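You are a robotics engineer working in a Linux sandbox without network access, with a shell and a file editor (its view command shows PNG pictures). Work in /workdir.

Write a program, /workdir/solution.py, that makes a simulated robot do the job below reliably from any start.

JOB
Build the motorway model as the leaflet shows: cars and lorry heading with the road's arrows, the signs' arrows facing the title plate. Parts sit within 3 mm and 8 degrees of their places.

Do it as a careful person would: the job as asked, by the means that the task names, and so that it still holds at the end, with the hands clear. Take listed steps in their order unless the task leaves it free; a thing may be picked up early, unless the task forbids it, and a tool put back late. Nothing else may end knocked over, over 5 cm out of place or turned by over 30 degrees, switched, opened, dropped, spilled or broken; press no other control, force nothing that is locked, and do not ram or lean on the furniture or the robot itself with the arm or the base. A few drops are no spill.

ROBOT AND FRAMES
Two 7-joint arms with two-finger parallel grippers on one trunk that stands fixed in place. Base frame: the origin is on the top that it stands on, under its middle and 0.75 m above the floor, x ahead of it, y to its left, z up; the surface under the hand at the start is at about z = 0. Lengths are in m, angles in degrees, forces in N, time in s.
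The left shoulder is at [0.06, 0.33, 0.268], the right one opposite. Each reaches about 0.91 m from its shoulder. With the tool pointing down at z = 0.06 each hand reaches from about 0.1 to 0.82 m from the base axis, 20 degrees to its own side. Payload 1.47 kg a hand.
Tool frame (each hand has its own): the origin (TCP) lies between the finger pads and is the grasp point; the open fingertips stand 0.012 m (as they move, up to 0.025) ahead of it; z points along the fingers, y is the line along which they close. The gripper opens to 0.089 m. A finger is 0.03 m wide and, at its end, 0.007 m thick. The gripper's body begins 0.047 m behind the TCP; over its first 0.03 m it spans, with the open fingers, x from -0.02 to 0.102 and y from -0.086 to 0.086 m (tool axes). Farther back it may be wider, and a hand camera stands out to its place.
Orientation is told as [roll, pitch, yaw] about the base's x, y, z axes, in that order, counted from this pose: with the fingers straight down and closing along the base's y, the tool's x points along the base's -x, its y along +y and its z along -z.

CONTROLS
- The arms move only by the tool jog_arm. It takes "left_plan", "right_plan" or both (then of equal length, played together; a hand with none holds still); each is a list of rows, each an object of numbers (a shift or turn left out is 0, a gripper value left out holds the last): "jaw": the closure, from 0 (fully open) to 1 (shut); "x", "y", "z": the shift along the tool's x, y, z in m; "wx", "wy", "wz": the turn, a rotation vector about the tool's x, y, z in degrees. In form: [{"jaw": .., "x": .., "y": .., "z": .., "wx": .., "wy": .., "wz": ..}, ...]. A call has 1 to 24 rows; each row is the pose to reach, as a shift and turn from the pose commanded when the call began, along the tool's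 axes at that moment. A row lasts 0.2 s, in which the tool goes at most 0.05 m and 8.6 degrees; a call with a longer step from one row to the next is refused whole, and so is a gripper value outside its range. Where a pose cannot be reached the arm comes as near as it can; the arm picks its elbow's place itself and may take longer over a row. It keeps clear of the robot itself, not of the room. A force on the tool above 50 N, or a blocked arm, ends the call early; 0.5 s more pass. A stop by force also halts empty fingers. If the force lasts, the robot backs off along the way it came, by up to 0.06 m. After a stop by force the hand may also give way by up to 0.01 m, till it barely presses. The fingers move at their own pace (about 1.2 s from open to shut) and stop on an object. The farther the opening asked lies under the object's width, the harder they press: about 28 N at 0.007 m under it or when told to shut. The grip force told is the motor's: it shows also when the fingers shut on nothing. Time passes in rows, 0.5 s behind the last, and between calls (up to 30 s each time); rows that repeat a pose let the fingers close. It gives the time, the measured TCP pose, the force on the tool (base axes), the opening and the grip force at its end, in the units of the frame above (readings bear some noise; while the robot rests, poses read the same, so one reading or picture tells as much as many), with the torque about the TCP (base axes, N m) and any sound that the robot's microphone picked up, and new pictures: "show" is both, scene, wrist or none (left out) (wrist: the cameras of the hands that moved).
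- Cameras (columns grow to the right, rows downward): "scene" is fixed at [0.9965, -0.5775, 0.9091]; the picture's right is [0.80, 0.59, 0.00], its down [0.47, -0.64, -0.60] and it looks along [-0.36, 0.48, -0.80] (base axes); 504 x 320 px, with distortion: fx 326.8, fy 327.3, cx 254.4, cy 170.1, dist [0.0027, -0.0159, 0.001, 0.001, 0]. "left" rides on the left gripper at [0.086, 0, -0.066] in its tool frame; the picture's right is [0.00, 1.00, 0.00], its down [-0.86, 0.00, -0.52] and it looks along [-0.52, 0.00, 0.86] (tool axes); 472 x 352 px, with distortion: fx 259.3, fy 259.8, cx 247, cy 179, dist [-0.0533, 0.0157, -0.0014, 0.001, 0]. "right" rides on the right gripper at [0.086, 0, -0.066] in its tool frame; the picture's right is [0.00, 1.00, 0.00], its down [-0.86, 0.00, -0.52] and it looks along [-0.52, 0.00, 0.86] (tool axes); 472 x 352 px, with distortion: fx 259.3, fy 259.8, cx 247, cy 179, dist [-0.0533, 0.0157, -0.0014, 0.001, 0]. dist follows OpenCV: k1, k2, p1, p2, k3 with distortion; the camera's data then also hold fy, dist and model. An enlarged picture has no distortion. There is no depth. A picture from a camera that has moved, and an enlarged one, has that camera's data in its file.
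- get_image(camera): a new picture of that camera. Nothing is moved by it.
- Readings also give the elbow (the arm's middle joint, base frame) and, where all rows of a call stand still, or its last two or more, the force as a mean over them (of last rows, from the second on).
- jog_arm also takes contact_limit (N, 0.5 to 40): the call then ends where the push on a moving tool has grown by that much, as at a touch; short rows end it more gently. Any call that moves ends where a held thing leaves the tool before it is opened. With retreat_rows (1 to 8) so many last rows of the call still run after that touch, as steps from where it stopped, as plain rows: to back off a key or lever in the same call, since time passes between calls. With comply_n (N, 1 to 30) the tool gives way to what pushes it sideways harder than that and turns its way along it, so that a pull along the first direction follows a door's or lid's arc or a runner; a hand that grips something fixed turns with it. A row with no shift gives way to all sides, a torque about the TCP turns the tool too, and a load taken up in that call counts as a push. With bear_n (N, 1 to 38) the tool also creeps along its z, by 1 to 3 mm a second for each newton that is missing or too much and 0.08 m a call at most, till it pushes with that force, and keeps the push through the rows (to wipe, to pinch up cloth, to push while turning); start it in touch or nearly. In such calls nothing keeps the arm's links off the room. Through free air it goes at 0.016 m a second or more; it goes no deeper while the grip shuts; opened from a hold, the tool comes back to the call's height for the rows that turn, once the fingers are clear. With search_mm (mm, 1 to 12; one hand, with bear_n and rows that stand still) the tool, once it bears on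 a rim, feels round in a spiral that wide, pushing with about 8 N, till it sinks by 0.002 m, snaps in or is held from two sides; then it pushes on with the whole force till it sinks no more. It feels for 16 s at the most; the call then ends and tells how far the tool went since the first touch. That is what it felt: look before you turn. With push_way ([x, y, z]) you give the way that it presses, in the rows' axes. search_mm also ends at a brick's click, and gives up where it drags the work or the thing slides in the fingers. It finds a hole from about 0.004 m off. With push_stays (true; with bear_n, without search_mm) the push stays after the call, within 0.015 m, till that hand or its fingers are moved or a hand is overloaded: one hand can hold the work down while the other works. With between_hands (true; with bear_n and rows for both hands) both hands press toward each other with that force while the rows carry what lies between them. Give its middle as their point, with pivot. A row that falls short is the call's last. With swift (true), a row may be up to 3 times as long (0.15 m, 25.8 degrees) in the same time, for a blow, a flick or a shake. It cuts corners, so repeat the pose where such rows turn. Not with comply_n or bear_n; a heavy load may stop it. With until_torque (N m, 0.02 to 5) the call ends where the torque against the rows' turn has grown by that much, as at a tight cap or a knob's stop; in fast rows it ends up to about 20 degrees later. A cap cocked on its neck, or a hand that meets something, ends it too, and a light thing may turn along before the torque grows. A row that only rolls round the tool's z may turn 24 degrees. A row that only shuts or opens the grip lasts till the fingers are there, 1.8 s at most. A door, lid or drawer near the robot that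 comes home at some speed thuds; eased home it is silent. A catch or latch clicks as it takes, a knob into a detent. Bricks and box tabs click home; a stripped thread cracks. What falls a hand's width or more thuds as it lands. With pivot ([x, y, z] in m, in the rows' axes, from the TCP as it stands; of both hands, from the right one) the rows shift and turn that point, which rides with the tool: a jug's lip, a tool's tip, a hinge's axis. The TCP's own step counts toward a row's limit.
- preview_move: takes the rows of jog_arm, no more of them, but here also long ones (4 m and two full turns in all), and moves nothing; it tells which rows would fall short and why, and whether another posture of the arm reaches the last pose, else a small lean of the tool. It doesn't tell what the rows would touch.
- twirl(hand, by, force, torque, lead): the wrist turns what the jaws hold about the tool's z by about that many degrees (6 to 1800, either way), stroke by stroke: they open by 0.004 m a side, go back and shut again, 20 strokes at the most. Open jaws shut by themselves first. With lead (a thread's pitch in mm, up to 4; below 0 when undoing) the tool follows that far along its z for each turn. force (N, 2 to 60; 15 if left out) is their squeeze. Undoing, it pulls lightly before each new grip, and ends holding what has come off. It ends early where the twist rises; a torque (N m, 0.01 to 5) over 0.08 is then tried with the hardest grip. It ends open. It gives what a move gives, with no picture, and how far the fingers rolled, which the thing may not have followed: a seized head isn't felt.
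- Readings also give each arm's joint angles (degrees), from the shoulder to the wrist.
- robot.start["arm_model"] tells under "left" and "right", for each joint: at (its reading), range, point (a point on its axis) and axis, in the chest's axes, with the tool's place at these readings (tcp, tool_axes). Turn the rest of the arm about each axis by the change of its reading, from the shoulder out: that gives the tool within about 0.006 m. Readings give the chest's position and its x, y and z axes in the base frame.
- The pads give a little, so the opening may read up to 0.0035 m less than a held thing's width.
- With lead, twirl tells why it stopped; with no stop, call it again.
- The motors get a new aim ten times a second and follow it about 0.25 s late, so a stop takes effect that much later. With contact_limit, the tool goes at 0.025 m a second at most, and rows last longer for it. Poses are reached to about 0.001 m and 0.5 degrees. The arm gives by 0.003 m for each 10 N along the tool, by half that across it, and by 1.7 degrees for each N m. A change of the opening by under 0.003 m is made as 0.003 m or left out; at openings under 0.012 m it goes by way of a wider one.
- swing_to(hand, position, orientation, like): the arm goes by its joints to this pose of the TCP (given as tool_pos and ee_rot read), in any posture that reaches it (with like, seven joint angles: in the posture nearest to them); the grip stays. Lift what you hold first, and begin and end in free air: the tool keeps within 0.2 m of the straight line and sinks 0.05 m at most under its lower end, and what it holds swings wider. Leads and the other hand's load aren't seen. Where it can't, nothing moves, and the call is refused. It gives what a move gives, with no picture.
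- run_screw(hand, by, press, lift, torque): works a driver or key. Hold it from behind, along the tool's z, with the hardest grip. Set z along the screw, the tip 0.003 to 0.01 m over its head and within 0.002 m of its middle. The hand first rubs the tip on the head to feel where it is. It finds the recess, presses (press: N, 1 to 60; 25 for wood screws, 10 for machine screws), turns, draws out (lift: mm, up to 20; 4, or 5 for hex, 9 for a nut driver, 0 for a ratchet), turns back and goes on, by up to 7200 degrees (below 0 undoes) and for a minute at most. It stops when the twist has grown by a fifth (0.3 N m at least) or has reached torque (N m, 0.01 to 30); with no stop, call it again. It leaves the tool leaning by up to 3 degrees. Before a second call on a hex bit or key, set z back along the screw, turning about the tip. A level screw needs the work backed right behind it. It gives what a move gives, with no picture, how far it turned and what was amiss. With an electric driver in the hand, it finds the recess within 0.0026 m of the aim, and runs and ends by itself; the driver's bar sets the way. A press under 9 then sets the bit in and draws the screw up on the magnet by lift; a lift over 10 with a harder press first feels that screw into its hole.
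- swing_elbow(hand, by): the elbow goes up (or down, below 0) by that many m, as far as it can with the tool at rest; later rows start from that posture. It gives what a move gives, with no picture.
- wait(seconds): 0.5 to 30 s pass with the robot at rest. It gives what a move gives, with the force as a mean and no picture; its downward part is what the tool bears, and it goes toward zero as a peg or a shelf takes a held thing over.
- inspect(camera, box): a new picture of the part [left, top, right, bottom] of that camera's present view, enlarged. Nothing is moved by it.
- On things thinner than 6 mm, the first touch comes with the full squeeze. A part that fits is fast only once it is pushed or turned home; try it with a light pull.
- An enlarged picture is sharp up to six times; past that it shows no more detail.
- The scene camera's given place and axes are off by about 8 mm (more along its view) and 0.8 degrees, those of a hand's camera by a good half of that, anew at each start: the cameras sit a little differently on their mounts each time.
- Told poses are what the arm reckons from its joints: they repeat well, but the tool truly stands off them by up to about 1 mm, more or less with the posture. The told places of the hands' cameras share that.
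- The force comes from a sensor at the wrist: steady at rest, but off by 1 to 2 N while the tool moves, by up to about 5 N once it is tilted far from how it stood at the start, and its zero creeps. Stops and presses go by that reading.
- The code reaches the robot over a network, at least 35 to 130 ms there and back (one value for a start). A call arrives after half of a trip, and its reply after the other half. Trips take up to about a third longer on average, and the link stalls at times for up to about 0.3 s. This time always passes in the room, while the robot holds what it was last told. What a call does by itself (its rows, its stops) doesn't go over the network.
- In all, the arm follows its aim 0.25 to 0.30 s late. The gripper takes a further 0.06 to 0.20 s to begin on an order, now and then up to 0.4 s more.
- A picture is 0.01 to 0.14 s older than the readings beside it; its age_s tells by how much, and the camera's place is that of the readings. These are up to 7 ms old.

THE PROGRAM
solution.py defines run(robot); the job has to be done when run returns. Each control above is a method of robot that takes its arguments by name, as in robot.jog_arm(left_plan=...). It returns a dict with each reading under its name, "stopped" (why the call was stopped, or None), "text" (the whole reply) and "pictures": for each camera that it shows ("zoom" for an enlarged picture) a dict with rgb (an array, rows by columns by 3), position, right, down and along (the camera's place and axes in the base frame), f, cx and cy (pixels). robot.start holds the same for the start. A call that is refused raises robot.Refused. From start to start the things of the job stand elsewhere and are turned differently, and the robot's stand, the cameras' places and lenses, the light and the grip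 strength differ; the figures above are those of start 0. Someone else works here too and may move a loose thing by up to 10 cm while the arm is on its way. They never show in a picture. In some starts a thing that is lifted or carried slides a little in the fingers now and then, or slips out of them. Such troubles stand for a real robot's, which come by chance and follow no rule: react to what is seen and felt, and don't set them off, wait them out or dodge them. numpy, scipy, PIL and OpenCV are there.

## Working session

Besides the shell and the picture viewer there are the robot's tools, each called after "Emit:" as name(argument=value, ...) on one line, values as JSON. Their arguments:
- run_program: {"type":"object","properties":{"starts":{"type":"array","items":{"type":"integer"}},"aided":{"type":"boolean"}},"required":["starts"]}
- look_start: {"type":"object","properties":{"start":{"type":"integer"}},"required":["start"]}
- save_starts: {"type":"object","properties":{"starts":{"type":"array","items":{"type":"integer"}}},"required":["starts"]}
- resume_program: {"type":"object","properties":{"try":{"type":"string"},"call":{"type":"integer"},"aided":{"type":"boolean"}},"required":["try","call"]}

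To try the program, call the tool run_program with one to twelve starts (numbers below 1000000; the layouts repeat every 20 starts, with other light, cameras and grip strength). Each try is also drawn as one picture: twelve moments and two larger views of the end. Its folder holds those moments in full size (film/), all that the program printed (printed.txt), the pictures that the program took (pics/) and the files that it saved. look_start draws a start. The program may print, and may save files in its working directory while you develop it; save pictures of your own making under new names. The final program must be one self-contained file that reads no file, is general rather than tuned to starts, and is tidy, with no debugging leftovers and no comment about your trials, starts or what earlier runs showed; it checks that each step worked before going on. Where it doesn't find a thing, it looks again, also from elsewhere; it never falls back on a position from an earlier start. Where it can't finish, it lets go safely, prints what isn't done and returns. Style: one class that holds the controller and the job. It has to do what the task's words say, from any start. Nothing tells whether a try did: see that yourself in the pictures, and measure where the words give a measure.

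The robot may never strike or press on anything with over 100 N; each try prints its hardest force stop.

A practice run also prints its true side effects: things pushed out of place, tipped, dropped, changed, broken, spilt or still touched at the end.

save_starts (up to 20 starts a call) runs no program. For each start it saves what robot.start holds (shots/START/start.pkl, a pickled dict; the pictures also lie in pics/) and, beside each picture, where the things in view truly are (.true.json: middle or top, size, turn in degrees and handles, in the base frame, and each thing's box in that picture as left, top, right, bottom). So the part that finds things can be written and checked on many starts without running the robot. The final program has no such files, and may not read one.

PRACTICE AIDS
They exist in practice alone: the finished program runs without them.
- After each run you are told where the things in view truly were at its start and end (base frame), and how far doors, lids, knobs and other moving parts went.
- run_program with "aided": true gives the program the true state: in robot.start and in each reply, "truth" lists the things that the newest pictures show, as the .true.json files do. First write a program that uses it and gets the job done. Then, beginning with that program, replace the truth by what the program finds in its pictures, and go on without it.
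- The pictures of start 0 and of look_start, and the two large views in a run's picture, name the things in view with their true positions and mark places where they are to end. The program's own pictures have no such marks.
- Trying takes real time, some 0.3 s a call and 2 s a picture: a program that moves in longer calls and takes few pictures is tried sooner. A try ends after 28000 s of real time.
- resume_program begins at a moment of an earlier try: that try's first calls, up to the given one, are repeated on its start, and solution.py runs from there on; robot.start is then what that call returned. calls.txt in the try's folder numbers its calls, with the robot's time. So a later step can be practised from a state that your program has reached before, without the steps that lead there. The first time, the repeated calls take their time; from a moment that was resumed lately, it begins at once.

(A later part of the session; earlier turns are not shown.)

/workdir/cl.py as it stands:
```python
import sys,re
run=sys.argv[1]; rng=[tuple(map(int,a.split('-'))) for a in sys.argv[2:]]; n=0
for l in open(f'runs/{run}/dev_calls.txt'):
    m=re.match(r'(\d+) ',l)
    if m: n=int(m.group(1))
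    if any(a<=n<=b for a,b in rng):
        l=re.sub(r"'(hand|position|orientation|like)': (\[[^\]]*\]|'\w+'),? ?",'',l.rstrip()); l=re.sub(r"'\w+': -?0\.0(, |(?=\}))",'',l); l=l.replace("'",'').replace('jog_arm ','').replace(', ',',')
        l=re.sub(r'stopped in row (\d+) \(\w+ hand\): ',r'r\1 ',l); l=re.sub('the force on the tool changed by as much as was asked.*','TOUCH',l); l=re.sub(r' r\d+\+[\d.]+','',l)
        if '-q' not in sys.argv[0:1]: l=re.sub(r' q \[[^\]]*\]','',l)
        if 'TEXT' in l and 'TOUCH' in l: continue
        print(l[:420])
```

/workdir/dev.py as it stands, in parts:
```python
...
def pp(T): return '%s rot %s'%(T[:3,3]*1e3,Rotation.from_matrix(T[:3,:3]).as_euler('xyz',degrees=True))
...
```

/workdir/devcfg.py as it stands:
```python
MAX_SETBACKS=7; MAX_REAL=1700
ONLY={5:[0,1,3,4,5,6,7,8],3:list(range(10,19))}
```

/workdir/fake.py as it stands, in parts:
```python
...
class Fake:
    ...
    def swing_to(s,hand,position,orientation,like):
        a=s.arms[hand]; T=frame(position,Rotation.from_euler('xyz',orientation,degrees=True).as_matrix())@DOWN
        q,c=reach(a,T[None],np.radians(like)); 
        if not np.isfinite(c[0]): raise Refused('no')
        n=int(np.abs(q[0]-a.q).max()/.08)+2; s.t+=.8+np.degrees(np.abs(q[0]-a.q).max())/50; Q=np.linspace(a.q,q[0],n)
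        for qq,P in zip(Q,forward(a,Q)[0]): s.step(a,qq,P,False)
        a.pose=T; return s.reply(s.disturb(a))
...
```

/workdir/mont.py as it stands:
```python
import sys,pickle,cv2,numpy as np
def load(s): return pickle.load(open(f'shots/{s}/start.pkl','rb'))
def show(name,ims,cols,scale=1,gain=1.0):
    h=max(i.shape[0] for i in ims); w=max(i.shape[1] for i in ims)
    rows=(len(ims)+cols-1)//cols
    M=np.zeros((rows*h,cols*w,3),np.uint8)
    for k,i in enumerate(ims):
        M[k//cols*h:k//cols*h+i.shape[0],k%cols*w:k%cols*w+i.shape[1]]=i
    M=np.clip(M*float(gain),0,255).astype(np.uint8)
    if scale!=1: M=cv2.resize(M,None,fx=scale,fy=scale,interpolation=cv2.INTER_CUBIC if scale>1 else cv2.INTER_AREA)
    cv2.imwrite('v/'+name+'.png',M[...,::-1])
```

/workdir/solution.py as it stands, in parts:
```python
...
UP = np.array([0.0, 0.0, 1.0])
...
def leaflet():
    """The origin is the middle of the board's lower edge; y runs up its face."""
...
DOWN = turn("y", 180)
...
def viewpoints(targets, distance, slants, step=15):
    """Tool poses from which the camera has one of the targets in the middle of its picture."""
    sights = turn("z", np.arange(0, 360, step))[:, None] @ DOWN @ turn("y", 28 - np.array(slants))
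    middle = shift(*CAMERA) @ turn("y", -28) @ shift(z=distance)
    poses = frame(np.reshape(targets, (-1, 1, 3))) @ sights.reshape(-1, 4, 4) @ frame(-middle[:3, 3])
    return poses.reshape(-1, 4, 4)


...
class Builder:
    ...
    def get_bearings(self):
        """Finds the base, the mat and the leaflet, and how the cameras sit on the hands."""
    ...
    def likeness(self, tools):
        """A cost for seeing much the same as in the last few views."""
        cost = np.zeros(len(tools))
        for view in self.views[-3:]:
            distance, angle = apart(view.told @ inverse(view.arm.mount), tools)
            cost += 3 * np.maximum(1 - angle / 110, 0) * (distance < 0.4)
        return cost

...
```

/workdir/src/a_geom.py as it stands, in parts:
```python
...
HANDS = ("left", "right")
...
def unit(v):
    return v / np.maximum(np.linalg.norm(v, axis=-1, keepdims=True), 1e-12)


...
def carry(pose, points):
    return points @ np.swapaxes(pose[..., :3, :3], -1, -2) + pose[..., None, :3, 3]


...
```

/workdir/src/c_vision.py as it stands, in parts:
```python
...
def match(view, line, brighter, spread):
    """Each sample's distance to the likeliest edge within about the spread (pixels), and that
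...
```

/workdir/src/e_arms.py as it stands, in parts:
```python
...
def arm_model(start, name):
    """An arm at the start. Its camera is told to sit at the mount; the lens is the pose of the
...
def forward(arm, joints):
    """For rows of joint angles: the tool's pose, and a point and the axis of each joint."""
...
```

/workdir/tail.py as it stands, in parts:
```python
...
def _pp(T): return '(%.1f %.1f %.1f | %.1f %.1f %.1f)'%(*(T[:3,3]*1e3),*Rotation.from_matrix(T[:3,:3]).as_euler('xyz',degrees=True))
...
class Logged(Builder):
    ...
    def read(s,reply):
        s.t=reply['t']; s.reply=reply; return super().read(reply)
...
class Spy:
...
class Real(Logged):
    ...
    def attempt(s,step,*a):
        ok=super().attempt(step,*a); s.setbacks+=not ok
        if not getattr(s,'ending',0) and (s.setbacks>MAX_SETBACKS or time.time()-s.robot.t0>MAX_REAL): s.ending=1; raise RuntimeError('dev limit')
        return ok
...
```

```bash
cd /workdir; python3 cl.py 007_start5 88-122 | cut -c1-260; python3 cl.py 007_start5 165-172 196-201 238-243| cut -c1-260
```

```text
88 t164.4 left {rows: 1,last: {jaw: 0.6966}} -> [0.4642,0.0924,0.1588] [-0.2,-22.1,105.1] F [0.6,1.8,-0.3] M [-0.23,0.08,0.07] w 0.0268 0.0
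89 t166.4 swing_to left {} -> [0.4385,0.1907,0.1352] [-0.2,0.1,-170.8] F [-0.1,0.0,0.0] M [0.0,-0.02,0.01] w 0.0268 0.1
90 t167.6 left {rows: 3,last: {x: -0.0009,y: 0.0001,z: 0.0362,wx: -0.1877,wy: -0.099,wz: 0.1655}} -> [0.4373,0.1902,0.0991] [0.1,-0.3,-170.9] F [-0.2,0.1,0.1] M [-0.02,-0.03,0.01] w 0.0268 0.0
91 t168.7 wait left {seconds: 0.5} -> [0.4368,0.1904,0.099] [0.1,-0.3,-170.9] F [0.0,0.3,0.0] M [-0.04,0.0,0.01] w 0.0268 0.1
92 inspect left picture 26
93 t172.5 left {contact_limit: 6,rows: 3,last: {x: 0.0004,y: -0.0005,z: 0.0637,wx: 0.1104,wy: 0.3725,wz: 0.0634}} -> [0.4367,0.1903,0.0353] [0.0,0.4,-171.4] F [-0.2,-0.3,-0.4] M [0.02,-0.02,0.01] w 0.0268 0.0
94 t173.9 left {rows: 1,last: {jaw: 1.0}} -> [0.4368,0.1904,0.0354] [0.0,0.4,-171.4] F [0.0,-0.1,-0.1] M [0.0,-0.01,0.0] w 0.0159 27.5
95 t175.5 left {rows: 5,last: {x: 0.0007,z: -0.1041,}} -> [0.4375,0.1903,0.1396] [0.0,0.4,-171.4] F [0.5,0.2,0.1] M [-0.03,0.06,0.01] w 0.0159 28.2
96 t177.5 swing_to left {} -> [0.406,0.0019,0.1397] [-0.1,0.1,-180.0] F [0.0,0.0,-0.2] M [0.0,0.01,0.02] w 0.0159 28.0
97 t179.6 left {rows: 4,last: {x: -0.0008,y: 0.0013,z: 0.0683,wx: -0.0889,wy: -0.146,wz: 0.1722}} -> [0.4043,-0.001,0.071] [0.1,0.0,179.6] F [0.1,0.1,-0.2] M [-0.02,0.02,0.02] w 0.0159 27.4
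98 t180.7 wait left {seconds: 0.5} -> [0.4044,-0.0008,0.0709] [0.1,0.0,179.7] F [0.1,0.1,0.0] M [-0.03,0.03,0.01] w 0.0159 28.2
99 get_image left picture 27
100 t181.9 left {rows: 1,last: {x: 0.0007,y: -0.0011,z: 0.0082,wx: 0.0227,wy: 0.5783,wz: -0.2315}} -> [0.4051,0.0007,0.0626] [0.2,0.2,179.7] F [-0.1,0.1,-0.2] M [-0.03,-0.03,0.02] w 0.0159 28.3
101 t183.0 wait left {seconds: 0.5} -> [0.4054,0.0003,0.063] [0.3,0.3,179.7] F [0.0,0.1,-0.4] M [-0.01,-0.01,0.02] w 0.0159 27.4
102 t184.3 left {contact_limit: 4,rows: 2,last: {x: 0.0004,y: 0.0004,z: 0.0113,wx: 0.1587,wy: 0.1119,wz: -0.1968}} -> [0.4054,-0.0002,0.0573] [-0.1,0.6,-179.8] F [-0.1,-0.3,-0.4] M [0.04,0.0,0.01] w 0.0159 27.3 STOP r2 TOUCH
103 t186.5 left {bear_n: 25.0,push_way: [-0.01,0.002,1.0],rows: 8,last: {}} -> [0.4073,-0.002,0.0511] [0.1,0.7,-179.8] F [-5.4,4.5,22.6] M [0.12,0.22,0.03] w 0.0159 27.7
104 t188.1 left {rows: 1,last: {jaw: 0.6966}} -> [0.4072,-0.0019,0.0511] [0.1,0.6,-179.8] F [-0.2,0.0,-0.1] M [0.0,-0.03,0.01] w 0.0272 0.0
105 t189.1 left {rows: 2,last: {z: -0.0639,}} -> [0.4047,0.0001,0.1026] [0.1,0.7,-179.8] F [-0.1,0.0,-0.2] M [0.02,-0.01,0.01] w 0.0272 0.2
106 t190.2 wait left {seconds: 0.5} -> [0.4052,-0.0003,0.1028] [0.1,0.6,-179.8] F [-0.4,0.2,0.1] M [-0.02,-0.06,0.01] w 0.0272 0.1
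107 inspect left picture 28
108 t193.3 left {rows: 3,last: {x: 0.0003,y: 0.0001,z: -0.0327,}} -> [0.405,0.0,0.136] [0.0,0.6,-179.8] F [-0.1,0.1,0.2] M [-0.03,-0.02,0.01] w 0.0272 0.1
109 t194.2 swing_to left {} -> [0.4079,-0.0075,0.1369] [-2.8,0.0,179.7] F [-0.2,0.5,-0.2] M [-0.08,-0.03,0.01] w 0.0272 0.1
110 t195.1 left {rows: 2,last: {y: 0.0008,z: 0.0219,wx: 0.1794,wy: 0.1265,wz: -0.0951}} -> [0.4085,-0.0073,0.1148] [-3.2,0.3,179.8] F [0.0,0.4,-0.1] M [-0.06,-0.01,0.02] w 0.0272 0.0
111 t196.2 wait left {seconds: 0.5} -> [0.4083,-0.0073,0.1151] [-3.2,0.3,179.7] F [-0.1,0.4,-0.1] M [-0.06,-0.02,0.01] w 0.0272 0.0
112 inspect left picture 29
113 t200.3 left {contact_limit: 6,rows: 4,last: {x: -0.0094,y: -0.001,z: 0.0594,wx: -1.5632,wy: 11.4059,wz: -0.2811}} -> [0.3996,-0.0028,0.0556] [-1.5,11.6,180.0] F [-0.3,0.8,-0.1] M [-0.11,-0.05,-0.01] w 0.0272 0.0
114 t201.5 left {rows: 1,last: {jaw: 1.0}} -> [0.3987,-0.0026,0.0556] [-1.5,11.7,179.7] F [0.3,0.5,0.3] M [-0.07,-0.07,0.0] w 0.0159 27.7
115 t203.1 left {rows: 5,last: {x: 0.0188,y: -0.0024,z: -0.0909,}} -> [0.3994,-0.0025,0.1481] [-1.5,11.6,179.7] F [-0.2,0.3,-0.4] M [-0.05,-0.04,-0.01] w 0.0159 28.1
116 t204.2 swing_to left {} -> [0.4061,-0.0009,0.1441] [0.0,-0.1,180.0] F [0.8,0.1,0.1] M [-0.03,0.09,0.01] w 0.0159 27.9
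117 t205.6 left {rows: 4,last: {x: 0.0002,y: -0.0004,z: 0.0683,wx: 0.0002,wy: 0.1,wz: 0.1751}} -> [0.4072,-0.0002,0.0757] [-0.1,0.1,179.9] F [0.1,0.2,-0.2] M [-0.04,0.03,0.01] w 0.0159 28.1
118 t206.7 wait left {seconds: 0.5} -> [0.4069,-0.0001,0.0759] [-0.1,0.0,179.9] F [-0.1,0.4,-0.3] M [-0.07,-0.01,0.02] w 0.0159 27.7
119 get_image left picture 30
120 t208.0 left {rows: 1,last: {x: -0.0008,y: 0.0007,z: 0.0083,wx: -0.1115,wy: 1.7895,wz: -0.0144}} -> [0.4059,-0.0008,0.0673] [-0.1,1.9,179.8] F [0.0,0.3,-0.3] M [-0.05,0.0,0.01] w 0.0159 27.8
121 t209.0 wait left {seconds: 0.5} -> [0.4058,-0.0008,0.0673] [-0.1,1.8,179.9] F [0.1,0.4,-0.5] M [-0.06,0.02,0.01] w 0.0159 27.7
122 t210.3 left {contact_limit: 4,rows: 2,last: {x: 0.0006,y: 0.0003,z: 0.011,wx: -0.1898,wy: -0.1092,wz: 0.0247}} -> [0.4072,-0.0007,0.0631] [0.1,1.6,179.6] F [0.5,1.5,0.5] M [-0.04,0.02,0.03] w 0.0159 27.5 STOP r2 TOUCH
165 t289.0 swing_to left {} -> [0.5035,-0.0045,0.1395] [-0.3,0.0,-179.7] F [-0.1,0.7,0.0] M [-0.1,0.0,0.01] w 0.0159 28.1
166 t290.4 left {rows: 4,last: {x: -0.0003,y: 0.0002,z: 0.0682,wx: -0.3,wy: 0.0002,wz: 0.0884}} -> [0.5032,-0.0045,0.0715] [0.5,0.2,-179.7] F [-0.1,0.3,0.0] M [-0.06,0.0,0.01] w 0.0159 28.4
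167 t291.5 wait left {seconds: 0.5} -> [0.5028,-0.0042,0.071] [0.4,0.1,-179.7] F [0.1,-0.1,0.1] M [0.0,0.02,0.01] w 0.0159 27.5
168 get_image left picture 38
169 t292.8 left {rows: 1,last: {x: -0.0015,y: 0.0004,z: 0.01,wx: 0.3253,wy: -1.7757,wz: 1.6895}} -> [0.5015,-0.0053,0.0609] [0.0,-1.6,178.5] F [-0.3,0.1,0.2] M [-0.01,-0.04,0.02] w 0.0159 28.2
170 t293.8 wait left {seconds: 0.5} -> [0.5015,-0.0052,0.0611] [0.0,-1.6,178.5] F [0.0,0.2,0.1] M [-0.04,0.0,0.02] w 0.0159 28.4
171 t295.2 left {contact_limit: 4,rows: 2,last: {x: 0.0011,y: 0.0001,z: 0.0113,wx: -0.2126,wy: -0.1703,wz: -0.1243}} -> [0.5028,-0.0049,0.0524] [0.4,-1.8,178.5] F [0.5,0.4,1.0] M [0.0,-0.01,0.01] w 0.0159 27.4 STOP r2 TOUCH
172 t297.4 left {bear_n: 25.0,push_way: [0.031,-0.007,0.999],rows: 8,last: {}} -> [0.5048,-0.0063,0.0514] [0.4,-1.4,178.6] F [-6.5,5.5,23.9] M [0.13,0.08,0.03] w 0.0159 27.8
196 t333.6 wait left {seconds: 0.5} -> [0.474,-0.0724,0.0729] [0.0,-15.0,178.8] F [0.5,0.0,0.0] M [0.0,0.07,0.02] w 0.018 27.8
     TEXT hardest press of base,trunk or arm so far: 49 N | stops so far: 2
197 get_image left picture 43
198 t334.8 left {rows: 1,last: {x: 0.0028,y: 0.0013,z: 0.0075,wx: 0.0594,wy: 0.7329,wz: 0.2755}} -> [0.4746,-0.0741,0.0649] [-0.1,-14.3,178.3] F [0.1,-0.1,0.2] M [0.02,0.02,0.0] w 0.018 28.1
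     TEXT hardest press of base,trunk or arm so far: 49 N | stops so far: 2
199 t335.9 wait left {seconds: 0.5} -> [0.4748,-0.0739,0.065] [-0.1,-14.3,178.4] F [0.2,0.0,0.1] M [-0.01,0.03,0.02] w 0.018 28.2
     TEXT hardest press of base,trunk or arm so far: 49 N | stops so far: 2
200 t337.3 left {contact_limit: 4,rows: 2,last: {x: 0.0035,y: -0.0001,z: 0.0107,wx: -0.2044,wy: -0.1279,wz: -0.1137}} -> [0.4757,-0.074,0.055] [-0.1,-14.3,178.4] F [0.4,0.4,0.9] M [-0.02,0.08,0.02] w 0.018 27.9 STOP r2 TOUCH
201 t339.5 left {bear_n: 25.0,push_way: [0.247,0.002,0.969],rows: 8,last: {}} -> [0.4784,-0.0763,0.0535] [0.2,-13.8,178.3] F [-4.3,5.4,24.5] M [0.15,0.16,0.03] w 0.018 27.7
     TEXT hardest press of base,trunk or arm so far: 49 N | stops so far: 2
238 t387.8 wait left {seconds: 0.5} -> [0.468,-0.0749,0.0712] [0.3,-0.1,178.7] F [-0.2,-0.2,-0.1] M [0.04,-0.02,0.02] w 0.018 27.6
     TEXT hardest press of base,trunk or arm so far: 49 N | stops so far: 3,the hardest at 50 N
239 get_image left picture 49
240 t389.1 left {rows: 1,last: {x: 0.0019,y: 0.0001,z: 0.0086,wx: 0.5182,wy: 0.2318,wz: 0.0241}} -> [0.4697,-0.0751,0.0629] [-0.4,-0.2,178.7] F [0.0,0.0,0.2] M [0.0,0.01,0.02] w 0.018 28.3
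     TEXT hardest press of base,trunk or arm so far: 49 N | stops so far: 3,the hardest at 50 N
241 t390.1 wait left {seconds: 0.5} -> [0.4694,-0.0749,0.0627] [-0.4,-0.2,178.7] F [-0.1,-0.1,-0.2] M [0.02,0.0,0.02] w 0.018 27.6
     TEXT hardest press of base,trunk or arm so far: 49 N | stops so far: 3,the hardest at 50 N
242 t391.3 left {contact_limit: 4,rows: 2,last: {x: 0.0009,y: 0.0005,z: 0.0111,wx: -0.2652,wy: 0.2457,wz: 0.0698}} -> [0.47,-0.0752,0.058] [-0.1,0.2,178.2] F [0.0,-0.1,-0.4] M [0.01,0.01,0.02] w 0.018 28.1 STOP r2 TOUCH
243 t393.5 left {bear_n: 25.0,push_way: [-0.003,0.002,1.0],rows: 8,last: {}} -> [0.4736,-0.0785,0.0519] [0.3,0.6,178.2] F [-6.5,5.8,23.9] M [0.21,0.19,0.05] w 0.018 27.6
     TEXT hardest press of base,trunk or arm so far: 49 N | stops so far: 3,the hardest at 50 N
```

```bash
cd /workdir; ls runs/007_start5 | head -20; python3 - <<'E'
import pickle,numpy as np
from dev import *
L=pickle.load(open('leaves.pkl','rb'))
for k in range(20):
    P=L[k]; c=carry(P,np.array([[-.21,0,0],[.21,0,0],[-.21,.302,0],[.21,.302,0]]))
    print(k,np.round(c*1e3).astype(int).tolist())
E
grep -h "ident.*sign" fk/*.txt | cut -c1-40 | sort | awk '{print $2,$3,$4}' | uniq -c
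```

```text
calls.txt
dev
dev_calls.txt
film
film.png
pics
printed.txt
solution.py
0 [[333, -286, 2], [336, 134, 2], [182, -285, 264], [185, 135, 264]]
1 [[326, -169, 2], [267, 247, 2], [177, -190, 264], [118, 226, 264]]
2 [[314, -172, 2], [296, 248, 2], [163, -178, 264], [146, 242, 264]]
3 [[256, -257, 2], [336, 155, 2], [107, -229, 264], [187, 184, 264]]
4 [[327, -569, 2], [323, -149, 2], [176, -570, 264], [172, -150, 264]]
5 [[310, -159, 2], [304, 261, 2], [159, -161, 264], [153, 259, 264]]
6 [[287, -250, 2], [328, 168, 2], [136, -235, 264], [178, 183, 264]]
7 [[335, -184, 2], [295, 234, 2], [185, -198, 264], [145, 220, 264]]
8 [[328, -467, 2], [319, -47, 2], [177, -471, 264], [168, -51, 264]]
9 [[273, -239, 2], [327, 178, 2], [123, -220, 264], [177, 197, 264]]
10 [[301, -248, 2], [325, 171, 2], [151, -240, 264], [174, 179, 264]]
11 [[313, -155, 2], [298, 265, 2], [162, -160, 264], [147, 260, 264]]
12 [[305, -250, 2], [328, 169, 2], [154, -242, 264], [177, 178, 264]]
13 [[341, -215, 2], [302, 204, 2], [191, -229, 264], [152, 189, 264]]
14 [[339, -513, 2], [321, -93, 2], [188, -519, 264], [171, -100, 264]]
15 [[337, -515, 2], [344, -95, 2], [186, -512, 264], [193, -92, 264]]
16 [[293, -193, 2], [314, 226, 2], [142, -185, 264], [163, 234, 264]]
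17 [[329, -498, 2], [338, -78, 2], [178, -495, 264], [187, -75, 264]]
18 [[341, -595, 2], [317, -176, 2], [190, -604, 264], [166, -184, 264]]
19 [[265, -254, 2], [276, 166, 2], [114, -250, 264], [125, 170, 264]]
      3 blue sign 0
      6 blue sign 1
      1 blue sign 3
      7 green sign 0
      1 green sign 1
      2 green sign 3
      4 orange sign 0
      3 orange sign 1
      3 orange sign 3
```

```bash
cd /workdir; python3 - <<'E'
import pickle,numpy as np
from dev import *
st=pickle.load(open('runs/007_start5/dev/start.pkl','rb'))
for h in HANDS:
    a=arm_model(st,h); print(h,np.degrees(a.limits).round()); T,p,ax=forward(a,np.radians([[0,0,0,90,0,90,0]])); print(p[0],ax[0])
E
ls runs/007_start5/film; python3 cl.py 007_start5 177-184; grep -E '^18[0-3] ' runs/007_start5/dev_calls.txt | grep -o ' q \[[^]]*\]'
```

```text
left [[-175. -116. -175.   -3. -175.  -95. -175.]
 [ 175.  118.  175.  181.  175.  178.  175.]]
[[0.06  0.33  0.268]
 [0.06  0.33  0.268]
 [0.06  0.33  0.561]
 [0.112 0.33  0.561]
 [0.455 0.33  0.639]
 [0.455 0.33  0.639]
 [0.531 0.33  0.542]] [[ 0.  0. -1.]
 [-0.  1.  0.]
 [ 0.  0. -1.]
 [-0.  1.  0.]
 [-1. -0. -0.]
 [-0.  1.  0.]
 [-0. -0.  1.]]
right [[-175. -116. -175.   -3. -175.  -95. -175.]
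 [ 175.  118.  175.  181.  175.  178.  175.]]
[[ 0.06  -0.33   0.268]
 [ 0.06  -0.33   0.268]
 [ 0.06  -0.33   0.561]
 [ 0.112 -0.33   0.561]
 [ 0.455 -0.33   0.638]
 [ 0.455 -0.33   0.638]
 [ 0.531 -0.33   0.542]] [[ 0.  0.  1.]
 [-0.  1.  0.]
 [ 0.  0.  1.]
 [-0.  1.  0.]
 [ 1.  0. -0.]
 [-0.  1.  0.]
 [ 0.  0. -1.]]
00_0s.png
01_26s.png
02_45s.png
03_71s.png
04_91s.png
05_147s.png
06_174s.png
07_218s.png
08_270s.png
09_336s.png
10_393s.png
11_465s.png
177 t303.7 left {rows: 3,last: {x: -0.0012,y: 0.0001,z: -0.0333,}} -> [0.5042,-0.0047,0.1357] [0.1,-1.9,178.6] F [-0.3,0.3,0.0] M [-0.06,-0.04,0.02] w 0.0272 0.1
178 t305.2 swing_to left {} -> [0.6401,0.2671,0.1406] [-8.7,-10.8,-136.9] F [0.3,0.0,0.6] M [-0.01,0.02,0.02] w 0.0272 0.1
179 t306.4 left {rows: 3,last: {x: 0.0455,y: 0.051,z: 0.027,wx: 0.19,wy: -0.1686,wz: 0.2146}} -> [0.6996,0.2578,0.1] [-9.0,-11.2,-137.1] F [0.3,-0.2,0.3] M [0.02,0.04,0.01] w 0.0272 0.0
     TEXT the left upper arm leant on something,up to 30 N
180 t307.4 wait left {seconds: 0.5} -> [0.6994,0.2579,0.0995] [-9.0,-11.2,-137.1] F [0.4,0.1,0.1] M [-0.02,0.06,0.02] w 0.0272 0.1
     TEXT the left upper arm leant on something,up to 28 N
181 inspect left picture 40
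182 t309.6 left {contact_limit: 6,rows: 3,last: {x: 0.0029,y: 0.0004,z: 0.0661,wx: 2.852,wy: -0.662,wz: 0.1222}} -> [0.6974,0.2583,0.1151] [-9.1,-10.8,-137.6] F [0.3,-0.1,-0.1] M [0.01,0.05,0.01] w 0.0272 0.0 STOP r2 the arm was blocked (upper arm on something outside); the commanded pose is now the measured one
     TEXT the left upper arm leant on something,up to 51 N | hardest press of base,trunk or arm so far: 49 N | stops so far: 1 | r2 the arm was blocked (upper arm on something outside); the commanded pose is now the measured one
183 t311.3 left {rows: 1,last: {x: 0.0082,y: 0.008,z: 0.0149,wx: 2.5888,wy: -1.2911,wz: -0.3009}} -> [0.6961,0.2583,0.1264] [-9.4,-10.8,-137.5] F [0.3,0.0,0.0] M [-0.01,0.06,0.02] w 0.0272 0.0 STOP r1 the arm was blocked (upper arm on something outside); the commanded pose is now the measured one
     TEXT left hand out of reach,approached as far as the arm can: row 1 (row 1: the arm is stretched; short by 0.004 m and 1.0 degrees) | the left upper arm leant on something,up to 42 N | hardest press of base,trunk or arm so far: 49 N | stops so far: 2 | r1 the arm was blocked (upper arm on something outside); the commanded pose is now the measured one
184 t312.5 wait left {seconds: 0.5} -> [0.6961,0.2583,0.1264] [-9.4,-10.7,-137.5] F [0.3,0.2,0.0] M [-0.03,0.06,0.03] w 0.0272 0.1
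     TEXT hardest press of base,trunk or arm so far: 49 N | stops so far: 2
 q [5.8, 59.5, -0.6, 45.5, 2.8, 89.1, 47.1]
 q [6.0, 57.9, -0.8, 45.8, 2.5, 90.2, 46.8]
 q [6.2, 57.6, -0.9, 44.6, 2.3, 92.0, 47.0]
```

View /workdir/runs/007_start5/film.png

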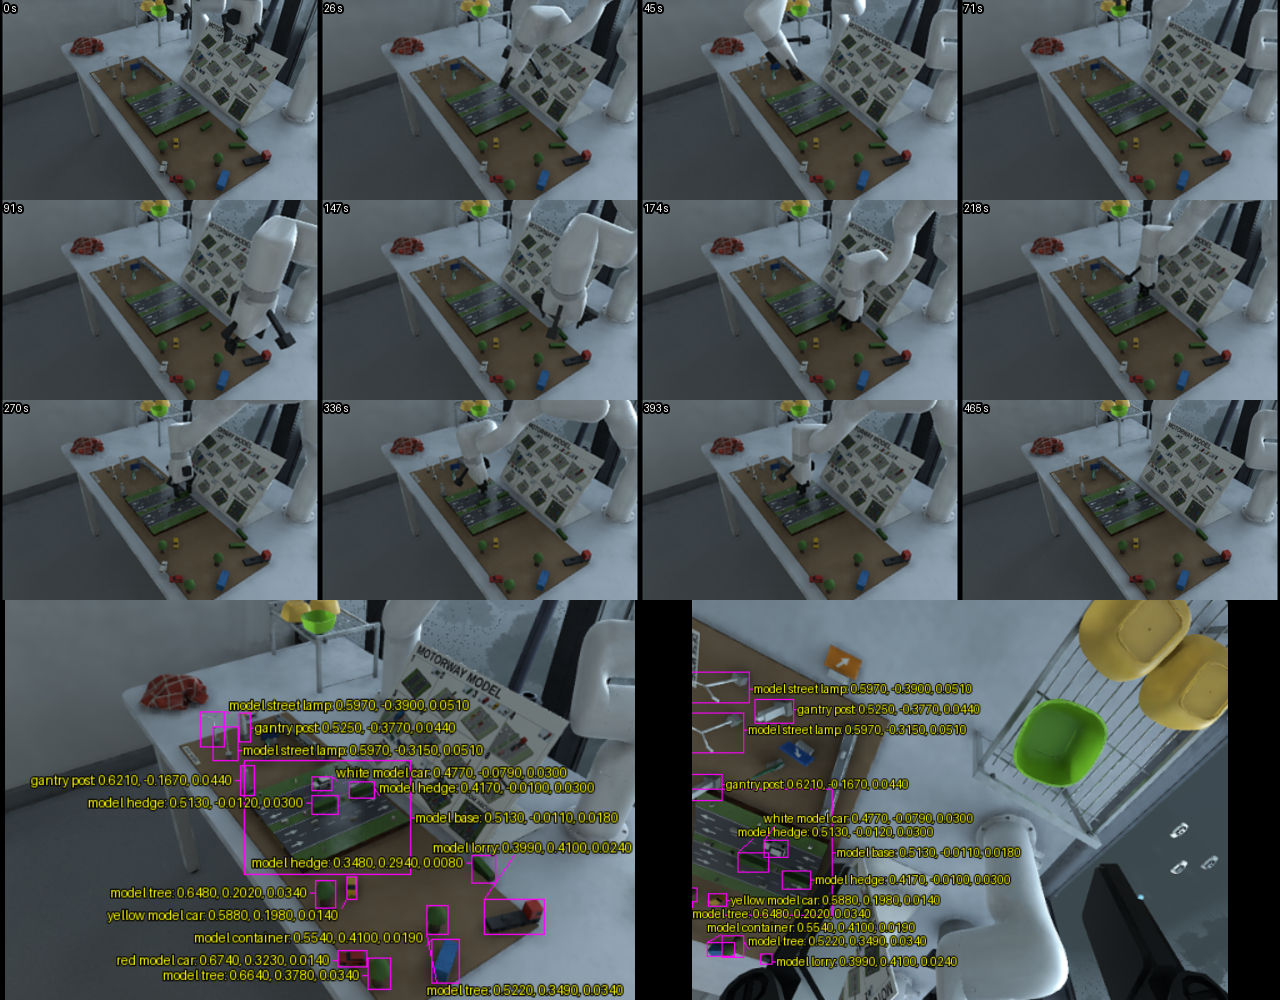

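```bash
cd /workdir; grep -c leant runs/007_start3/dev_calls.txt runs/007_start5/dev_calls.txt; grep -B1 leant runs/007_start3/dev_calls.txt | cut -c1-400 | head; cat > t_hull.py <<'E'
from dev import *
import re
for run,last in(('007_start3',50),('007_start5',50)):
    d=pickle.load(open(f'runs/{run}/dev/{last:03d}.pkl','rb')); L=d['leaflet']; st=pickle.load(open(f'runs/{run}/dev/start.pkl','rb'))
    edge=carry(L,np.array([[x,.302,z] for x in np.linspace(-.21,.21,85) for z in(0,-.004)])); print(run,pp(L),edge[[0,-2]])
    for h in HANDS:
        a=arm_model(st,h); R=[]
        for l in open(f'runs/{run}/dev_calls.txt'):
            m=re.match(r'(\d+) t\S+ \S+ \w+ '+h+r' .* q (\[[^\]]*\])',l)
            if m:
                q=np.radians(eval(m.group(2))); T,p,ax=forward(a,q[None]); up=unit(p[0,2]-p[0,1]); lat=ax[0,1]*(1 if h=='right' else -1); fw=np.cross(ax[0,1],up)
                e=(edge-p[0,1])@np.array([up,lat,fw]).T*1e3
                s=np.clip(e[:,0],0,170); dist=np.hypot(np.hypot(e[:,0]-s,e[:,2]),np.maximum(e[:,1]-(90-s*.35),0)); k=dist.argmin(); R.append((dist[k],int(m.group(1)),np.degrees(q[:3]).round(),e[k].round()))
        for r in sorted(R,key=lambda r:r[0])[:40:3]: print(h,'%.0f'%r[0],*r[1:])
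E
python3 t_hull.py
```

```text
runs/007_start3/dev_calls.txt:0
runs/007_start5/dev_calls.txt:4
007_start3 [301.598 -62.899   2.   ] rot [60.    0.   79.52] [[ 0.115 -0.242  0.264]
 [ 0.191  0.171  0.264]]
left 80 313 [71. 67.  0.] [176. -72.  80.]
left 103 317 [68. 60.  1.] [168. -62. 103.]
left 117 36 [-28.   6.  -1.] [ -3. 200.  38.]
left 119 308 [-48. -31.   0.] [ 11. 201. -31.]
left 120 85 [-24.  -1.   2.] [ -8. 196.  54.]
left 121 41 [-48. -53.   1.] [ 23. 201. -25.]
left 122 89 [-20.  -4.   6.] [-12. 193.  66.]
left 124 91 [-51. -51.   0.] [ 29. 199. -32.]
left 134 333 [ -8. -12.  -1.] [-27. 175. 100.]
left 138 38 [-5. -6.  1.] [-18. 169. 112.]
left 140 95 [-4. -3.  2.] [-12. 166. 117.]
left 145 312 [70. 43.  2.] [128. -71. 145.]
left 158 104 [ 8.  4. -2.] [  3. 138. 150.]
left 161 112 [10. 15. -0.] [ 33. 132. 151.]
right 24 132 [-19.  21.   3.] [  1. 101.  21.]
right 26 137 [-17.  30.   1.] [  6. 100.  23.]
right 28 298 [-16.   5.  -0.] [-4. 99. 26.]
right 29 296 [-15.  19.  -2.] [ 2. 99. 27.]
right 29 294 [-15.  11.  -1.] [-2. 99. 28.]
right 31 358 [-49. -31.   1.] [ 12.  99. -28.]
right 34 337 [-12. -20.   2.] [-17.  97.  28.]
right 38 292 [-9.  1. -6.] [-6. 95. 38.]
right 46 18 [-4. -2. -3.] [-8. 92. 46.]
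right 48 58 [-2.  7.  3.] [-1. 91. 48.]
right 49 51 [-1. 22. -0.] [13. 90. 49.]
right 51 55 [-1. -3.  4.] [-10.  89.  50.]
right 58 78 [  4. -36.  -1.] [-40.  84.  43.]
right 61 73 [ 6. -6. -7.] [-13.  83.  59.]
007_start5 [318.338  58.374   2.   ] rot [60.     0.    89.217] [[ 0.164 -0.15   0.264]
 [ 0.17   0.27   0.264]]
left 41 295 [-48. -31.  -0.] [-20. 119.  21.]
left 45 61 [-44.  -6.  -4.] [-10. 121.  31.]
left 63 180 [ 6. 60. -1.] [94. 48. 63.]
left 66 184 [ 6. 58. -1.] [92. 48. 66.]
left 74 66 [-22.  20.  -2.] [ 18. 114.  68.]
left 80 192 [ 8. 49.  2.] [82. 43. 80.]
left 88 57 [-13.   8.  -1.] [  6. 111.  85.]
left 88 18 [48. 44.  1.] [ 76. -40.  88.]
left 91 75 [-10.  15.  -1.] [ 17. 101.  90.]
left 92 178 [ 6. 38. -1.] [65. 48. 92.]
left 94 81 [ -8. -51.   2.] [-76. 104.  54.]
left 94 201 [41. 41. -0.] [ 74. -26.  94.]
left 96 198 [41. 40. -0.] [ 72. -26.  96.]
left 96 204 [40. 40. -0.] [ 73. -23.  96.]
right 117 47 [-31.  -8.  -1.] [ -6. 207.  -7.]
right 127 39 [-10.   7.  -2.] [  2. 195.  70.]
right 129 53 [-46. -31.  -1.] [ 25. 198. -55.]
right 144 23 [24. 44.  3.] [110. 125. 124.]
right 147 44 [  9. -24.   2.] [-58. 163. 113.]
right 155 51 [13. 16.  0.] [ 32. 153. 136.]
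right 182 33 [ 32.   4. -10.] [  7. 100. 181.]
right 197 30 [43. -4. -2.] [-21.  63. 196.]
right 199 5 [45. -2.  5.] [-14.  57. 198.]
```

```bash
cd /workdir; cat > probe_tail.py <<'E'

def run(robot):
    spy=Spy(robot); b=spy.b=Real(spy); k=int(re.search(r'start(\d+)',os.getcwd()).group(1))
    b.get_bearings(); L,R=b.arms; print('leaf',_pp(b.leaflet.pose))
    def go(a,q):
        T=forward(a,np.radians([q]))[0][0]; e=Rotation.from_matrix((T@DOWN)[:3,:3]).as_euler('xyz',degrees=True)
        try: r=spy.swing_to(hand=a.name,position=T[:3,3].tolist(),orientation=e.tolist(),like=[float(x) for x in q])
        except spy.Refused as ex: return 'refused'
        b.read(r); a.parked=False; m=re.search(r'[^\n]*(leant|blocked)[^\n]*',r['text']); return m.group(0) if m else None
    for x,a in((-.21,R),(.21,L),(0,R)):
        c=carry(b.leaflet.pose,np.array([[x,.28,0]]))[0]
        for _ in range(2 if x else 1):
            t=viewpoints(c,.3,(15,30,45,60)); b.attempt(b.look,b.arms,t,b.likeness(t),1.0); print('leafview',b.pictures-1)
    for a in b.arms:
        for _ in range(3 if a is R else 2):
            t=np.concatenate([viewpoints(a.points[0]+.05*UP,d,(10,25,40,55)) for d in(.33,.42)]); b.attempt(b.look,[a],t,b.likeness(t),1.0); print('shoulder',a.name,b.pictures-1,np.degrees(a.joints).round(1).tolist())
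    b.attempt(b.park,L)
    def probe(a,az,flip,lo=30):
        Q=lambda v:[az+180,-v,-172,v+90,0,90,0] if flip else [az,v,0,v+90,0,90,0]
        for v in [10]+list(np.arange(lo,79,2.0)):
            res=go(a,Q(v) if v>10 else [*Q(v)[:3],70,0,60,0])
            if res: break
        print('PROBE',a.name,az,flip,'v',v,np.degrees(a.joints).round(1).tolist(),res,flush=True)
        go(a,[*Q(10)[:3],70,0,60,0]); return v
    go(R,[20,10,0,70,0,60,0]); lo=36
    for az in ((20,0,-12,-24,-36,-48) if k==4 else (45,30,15,5,-5,-15,-25,-35)):
        v=probe(R,az,0,lo); lo=max(min(v-20,44),20)
        if v==10: break
    for q in([-36,0,0,70,0,70,0],[54,0,-90,70,0,70,0],[144,0,-172,70,0,70,0]): print('flip',go(R,q),np.degrees(R.joints).round(1).tolist())
    for az in((-36,-20,-50) if k==4 else (-36,-20,-8)): probe(R,az,1,52)
    if k!=4:
        for q in([144,0,-172,70,0,70,0],[54,0,-90,70,0,70,0],[0,-10,0,60,0,70,0]): print('unflip',go(R,q),np.degrees(R.joints).round(1).tolist())
        go(L,[20,10,0,70,0,60,0])
        for az in(50,35): probe(L,az,0,50)
E
cat src/*.py tail.py devcfg.py probe_tail.py > solution.py
```

```text
(no output)
```

Emit:
run_program(starts=[4,19], aided=true)

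```text
start 4: the program ran to its end; ended at 201 s after 147 calls; force stops 34, the hardest at 113 N; side effects: none; picture: runs/008_start4/film.png
truly, at the start (base frame, m): model base middle [0.502, -0.3, 0.018], turned 90.0 degrees; model hedge middle [0.364, 0.058, 0.014], turned -138.0 degrees; model hedge middle [0.285, -0.061, 0.008], turned -150.0 degrees; model hedge middle [0.433, -0.043, 0.014], turned -74.0 degrees; white model car middle [0.67, -0.022, 0.014], turned 77.0 degrees; yellow model car middle [0.669, -0.174, 0.014], turned -124.0 degrees; red model car middle [0.462, 0.122, 0.014], turned -9.0 degrees; model lorry middle [0.388, 0.156, 0.022], turned -117.0 degrees; model container middle [0.505, -0.114, 0.019], turned -12.0 degrees; model tree middle [0.587, -0.023, 0.034], turned -123.0 degrees; model tree middle [0.646, 0.118, 0.034], turned 132.0 degrees; model tree middle [0.541, 0.281, 0.015], turned 169.0 degrees; gantry post middle [0.687, -0.793, 0.009], turned -82.0 degrees; model street lamp middle [0.597, -0.615, 0.051], turned 151.0 degrees; gantry post middle [0.61, -0.729, 0.044], turned 94.0 degrees; model street lamp middle [0.597, -0.69, 0.051], turned 169.0 degrees
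truly, at the end (base frame, m): model base middle [0.465, -0.328, 0.018], turned 84.0 degrees; model hedge middle [0.362, 0.06, 0.014], turned -138.0 degrees; model hedge middle [0.285, -0.061, 0.008], turned -150.0 degrees; model hedge middle [0.43, -0.041, 0.014], turned -74.0 degrees; white model car middle [0.667, -0.022, 0.014], turned 76.0 degrees; yellow model car middle [0.665, -0.174, 0.014], turned -125.0 degrees; red model car middle [0.461, 0.123, 0.014], turned -10.0 degrees; model lorry middle [0.387, 0.158, 0.022], turned -117.0 degrees; model container middle [0.502, -0.113, 0.019], turned -12.0 degrees; model tree middle [0.584, -0.022, 0.034], turned -124.0 degrees; model tree middle [0.645, 0.118, 0.034], turned 132.0 degrees; model tree middle [0.541, 0.281, 0.015], turned 169.0 degrees; gantry post middle [0.687, -0.793, 0.009], turned -82.0 degrees; model street lamp middle [0.59, -0.614, 0.051], turned 151.0 degrees; gantry post middle [0.602, -0.729, 0.044], turned 93.0 degrees; model street lamp middle [0.589, -0.69, 0.051], turned 169.0 degrees
e force on the tool passed its limit at 51 N (the readings are from after the stop); the commanded pose is now the measured one
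  #122 swing_to {} z 64.3 F [-0.2, 1.1, 5.5] stop: stopped (right hand): the force on the tool passed its limit at 50 N (the readings are from after the stop); the commanded pose is now the measured one
  #123 swing_to {} z 63.4 F [0.0, 1.4, 4.2] stop: stopped (right hand): the force on the tool passed its limit at 54 N (the readings are from after the stop); the commanded pose is now the measured one
  #124 swing_to {} z 62.4 F [-0.2, 1.2, 5.0] stop: stopped (right hand): the force on the tool passed its limit at 55 N (the readings are from after the stop); the commanded pose is now the measured one
  #125 swing_to {} z 61.7 F [-0.1, 1.7, 6.4] stop: stopped (right hand): the force on the tool passed its limit at 56 N (the readings are from after the stop); the commanded pose is now the measured one
  #126 swing_to {} z 58.6 F [1.1, 1.2, 6.4] stop: stopped (right hand): the force on the tool passed its limit at 68 N (the readings are from after the stop); the commanded pose is now the measured one
  #127 swing_to {} z 57.8 F [1.5, 1.2, 5.6] stop: stopped (right hand): the force on the tool passed its limit at 50 N (the readings are from after the stop); the commanded pose is now the measured one
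  #128 swing_to {} z 57.3 F [0.5, 2.6, 8.3] stop: stopped (right hand): the force on the tool passed its limit at 50 N (the readings are from after the stop); the commanded pose is now the measured one
  refused swing_to it found no way there; nothing moved
PROBE right -36 0 v 46.0 [-31.3, 30.4, -2.7, 116.7, -3.2, 91.9, 1.6] refused
PROBE right -48 0 v 30.0 [-48.7, 29.8, 0.2, 118.3, 1.0, 90.7, -1.0] the right upper arm leant on something, up to 9 N
  #135 swing_to {} z 53.7 F [-1.8, -0.4, 2.7] stop: stopped (right hand): the held thing left the tool; the commanded pose is now the measured one
flip None [-37.6, 0.3, 1.6, 69.8, -0.1, 70.1, 0.4]
flip None [-37.6, 0.2, 1.6, 69.7, 0.0, 70.3, 0.3]
flip None [-33.1, 0.4, 5.2, 69.5, -0.2, 70.4, 0.3]
  refused swing_to it found no way there; nothing moved
PROBE right -36 1 v 52.0 [135.2, -10.5, -161.3, 69.8, -2.9, 60.2, 1.4] refused
  refused swing_to it found no way there; nothing moved
PROBE right -20 1 v 52.0 [152.5, -10.6, -162.6, 69.5, -3.1, 60.4, 1.6] refused
  refused swing_to it found no way there; nothing moved
PROBE right -50 1 v 52.0 [120.9, -10.6, -161.3, 69.4, -2.5, 60.5, 0.9] refused

start 19: the program ran to its end; ended at 258 s after 191 calls; force stops 52, the hardest at 78 N; side effects: none; picture: runs/008_start19/film.png
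truly, at the start (base frame, m): model base middle [0.452, -0.05, 0.018], turned 90.0 degrees; model hedge middle [0.393, 0.108, 0.014], turned -80.0 degrees; model hedge middle [0.21, 0.223, 0.008], turned 139.0 degrees; model hedge middle [0.348, 0.267, 0.014], turned -20.0 degrees; white model car middle [0.512, 0.129, 0.014], turned -176.0 degrees; yellow model car middle [0.444, 0.282, 0.014], turned 123.0 degrees; red model car middle [0.504, 0.4, 0.012], turned -121.0 degrees; model lorry middle [0.42, 0.37, 0.024], turned 86.0 degrees; model container middle [0.615, 0.339, 0.019], turned -77.0 degrees; model tree middle [0.513, 0.185, 0.034], turned -107.0 degrees; model tree middle [0.615, 0.279, 0.034], turned 128.0 degrees; model tree middle [0.605, 0.208, 0.034], turned 161.0 degrees; gantry post middle [0.378, -0.219, 0.044], turned 129.0 degrees; model street lamp middle [0.547, -0.365, 0.051], turned 151.0 degrees; gantry post middle [0.484, -0.414, 0.044], turned 72.0 degrees; model street lamp middle [0.547, -0.44, 0.051], turned 169.0 degrees
truly, at the end (base frame, m): model base middle [0.316, -0.201, 0.018], turned 68.0 degrees; model hedge middle [0.392, 0.102, 0.014], turned -88.0 degrees; model hedge middle [0.213, 0.235, 0.008], turned 130.0 degrees; model hedge middle [0.369, 0.266, 0.014], turned -28.0 degrees; white model car middle [0.512, 0.107, 0.014], turned 176.0 degrees; yellow model car middle [0.464, 0.269, 0.014], turned 116.0 degrees; red model car middle [0.505, 0.398, 0.008], turned -116.0 degrees; model lorry middle [0.452, 0.359, 0.024], turned 78.0 degrees; model container middle [0.643, 0.301, 0.019], turned -86.0 degrees; model tree middle [0.519, 0.163, 0.034], turned -114.0 degrees; model tree middle [0.635, 0.241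, 0.034], turned 121.0 degrees; model tree middle [0.614, 0.173, 0.034], turned 153.0 degrees; gantry post middle [0.262, -0.344, 0.012], turned 93.0 degrees; model street lamp middle [0.452, -0.437, 0.024], turned 48.0 degrees; gantry post middle [0.389, -0.42, 0.015], turned 74.0 degrees; model street lamp middle [0.518, -0.474, 0.021], turned 164.0 degrees
 pose is now the measured one
  refused swing_to it found no way there; nothing moved
PROBE right -25 0 v 46.0 [-24.1, 24.3, -0.9, 126.9, 0.6, 84.7, -0.3] refused
  #162 swing_to {} z 43.4 F [-0.7, 0.0, 0.1] stop: stopped (right hand): the force on the tool passed its limit at 51 N (the readings are from after the stop); the commanded pose is now the measured one
  #163 swing_to {} z 44.2 F [-1.6, 0.7, -0.3] stop: stopped (right hand): the force on the tool passed its limit at 64 N (the readings are from after the stop); the commanded pose is now the measured one
  #164 swing_to {} z 44.0 F [-1.0, 0.2, -0.7] stop: stopped (right hand): the force on the tool passed its limit at 55 N (the readings are from after the stop); the commanded pose is now the measured one
  #165 swing_to {} z 43.4 F [-0.6, 0.5, 0.1] stop: stopped (right hand): the force on the tool passed its limit at 53 N (the readings are from after the stop); the commanded pose is now the measured one
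  #166 swing_to {} z 43.1 F [-1.4, 0.2, 0.2] stop: stopped (right hand): the force on the tool passed its limit at 52 N (the readings are from after the stop); the commanded pose is now the measured one
  #167 swing_to {} z 42.0 F [-1.2, 0.5, -0.5] stop: stopped (right hand): the force on the tool passed its limit at 55 N (the readings are from after the stop); the commanded pose is now the measured one
  refused swing_to it found no way there; nothing moved
PROBE right -35 0 v 46.0 [-33.7, 23.8, -1.4, 129.0, 0.6, 82.3, -0.4] refused
flip None [-31.3, 0.0, -4.7, 70.1, 0.2, 69.8, -0.2]
flip None [-31.3, -0.3, -4.7, 70.5, 0.0, 69.4, -0.2]
flip None [-26.9, -0.1, -0.9, 70.1, -0.2, 69.9, 0.1]
  refused swing_to it found no way there; nothing moved
PROBE right -36 1 v 52.0 [134.2, -10.5, -160.1, 69.9, -3.5, 60.0, 1.6] refused
  refused swing_to it found no way there; nothing moved
PROBE right -20 1 v 52.0 [151.9, -10.4, -162.1, 70.0, -2.8, 60.0, 1.3] refused
  refused swing_to it found no way there; nothing moved
PROBE right -8 1 v 52.0 [147.4, -12.1, -141.9, 69.9, -9.0, 60.3, 4.3] refused
unflip None [133.9, -0.1, -162.0, 69.9, 0.1, 69.9, 0.1]
unflip None [126.9, 0.2, -163.0, 70.3, 0.2, 69.8, 0.1]
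unflip None [0.6, -9.9, -0.3, 59.8, -0.4, 70.1, 0.2]
  refused swing_to it found no way there; nothing moved
PROBE left 50 0 v 50.0 [47.9, 10.0, 2.6, 69.9, -1.1, 60.1, 0.7] refused
  refused swing_to it found no way there; nothing moved
PROBE left 35 0 v 50.0 [38.1, 10.2, -3.5, 69.6, 0.8, 60.3, -0.3] refused
```

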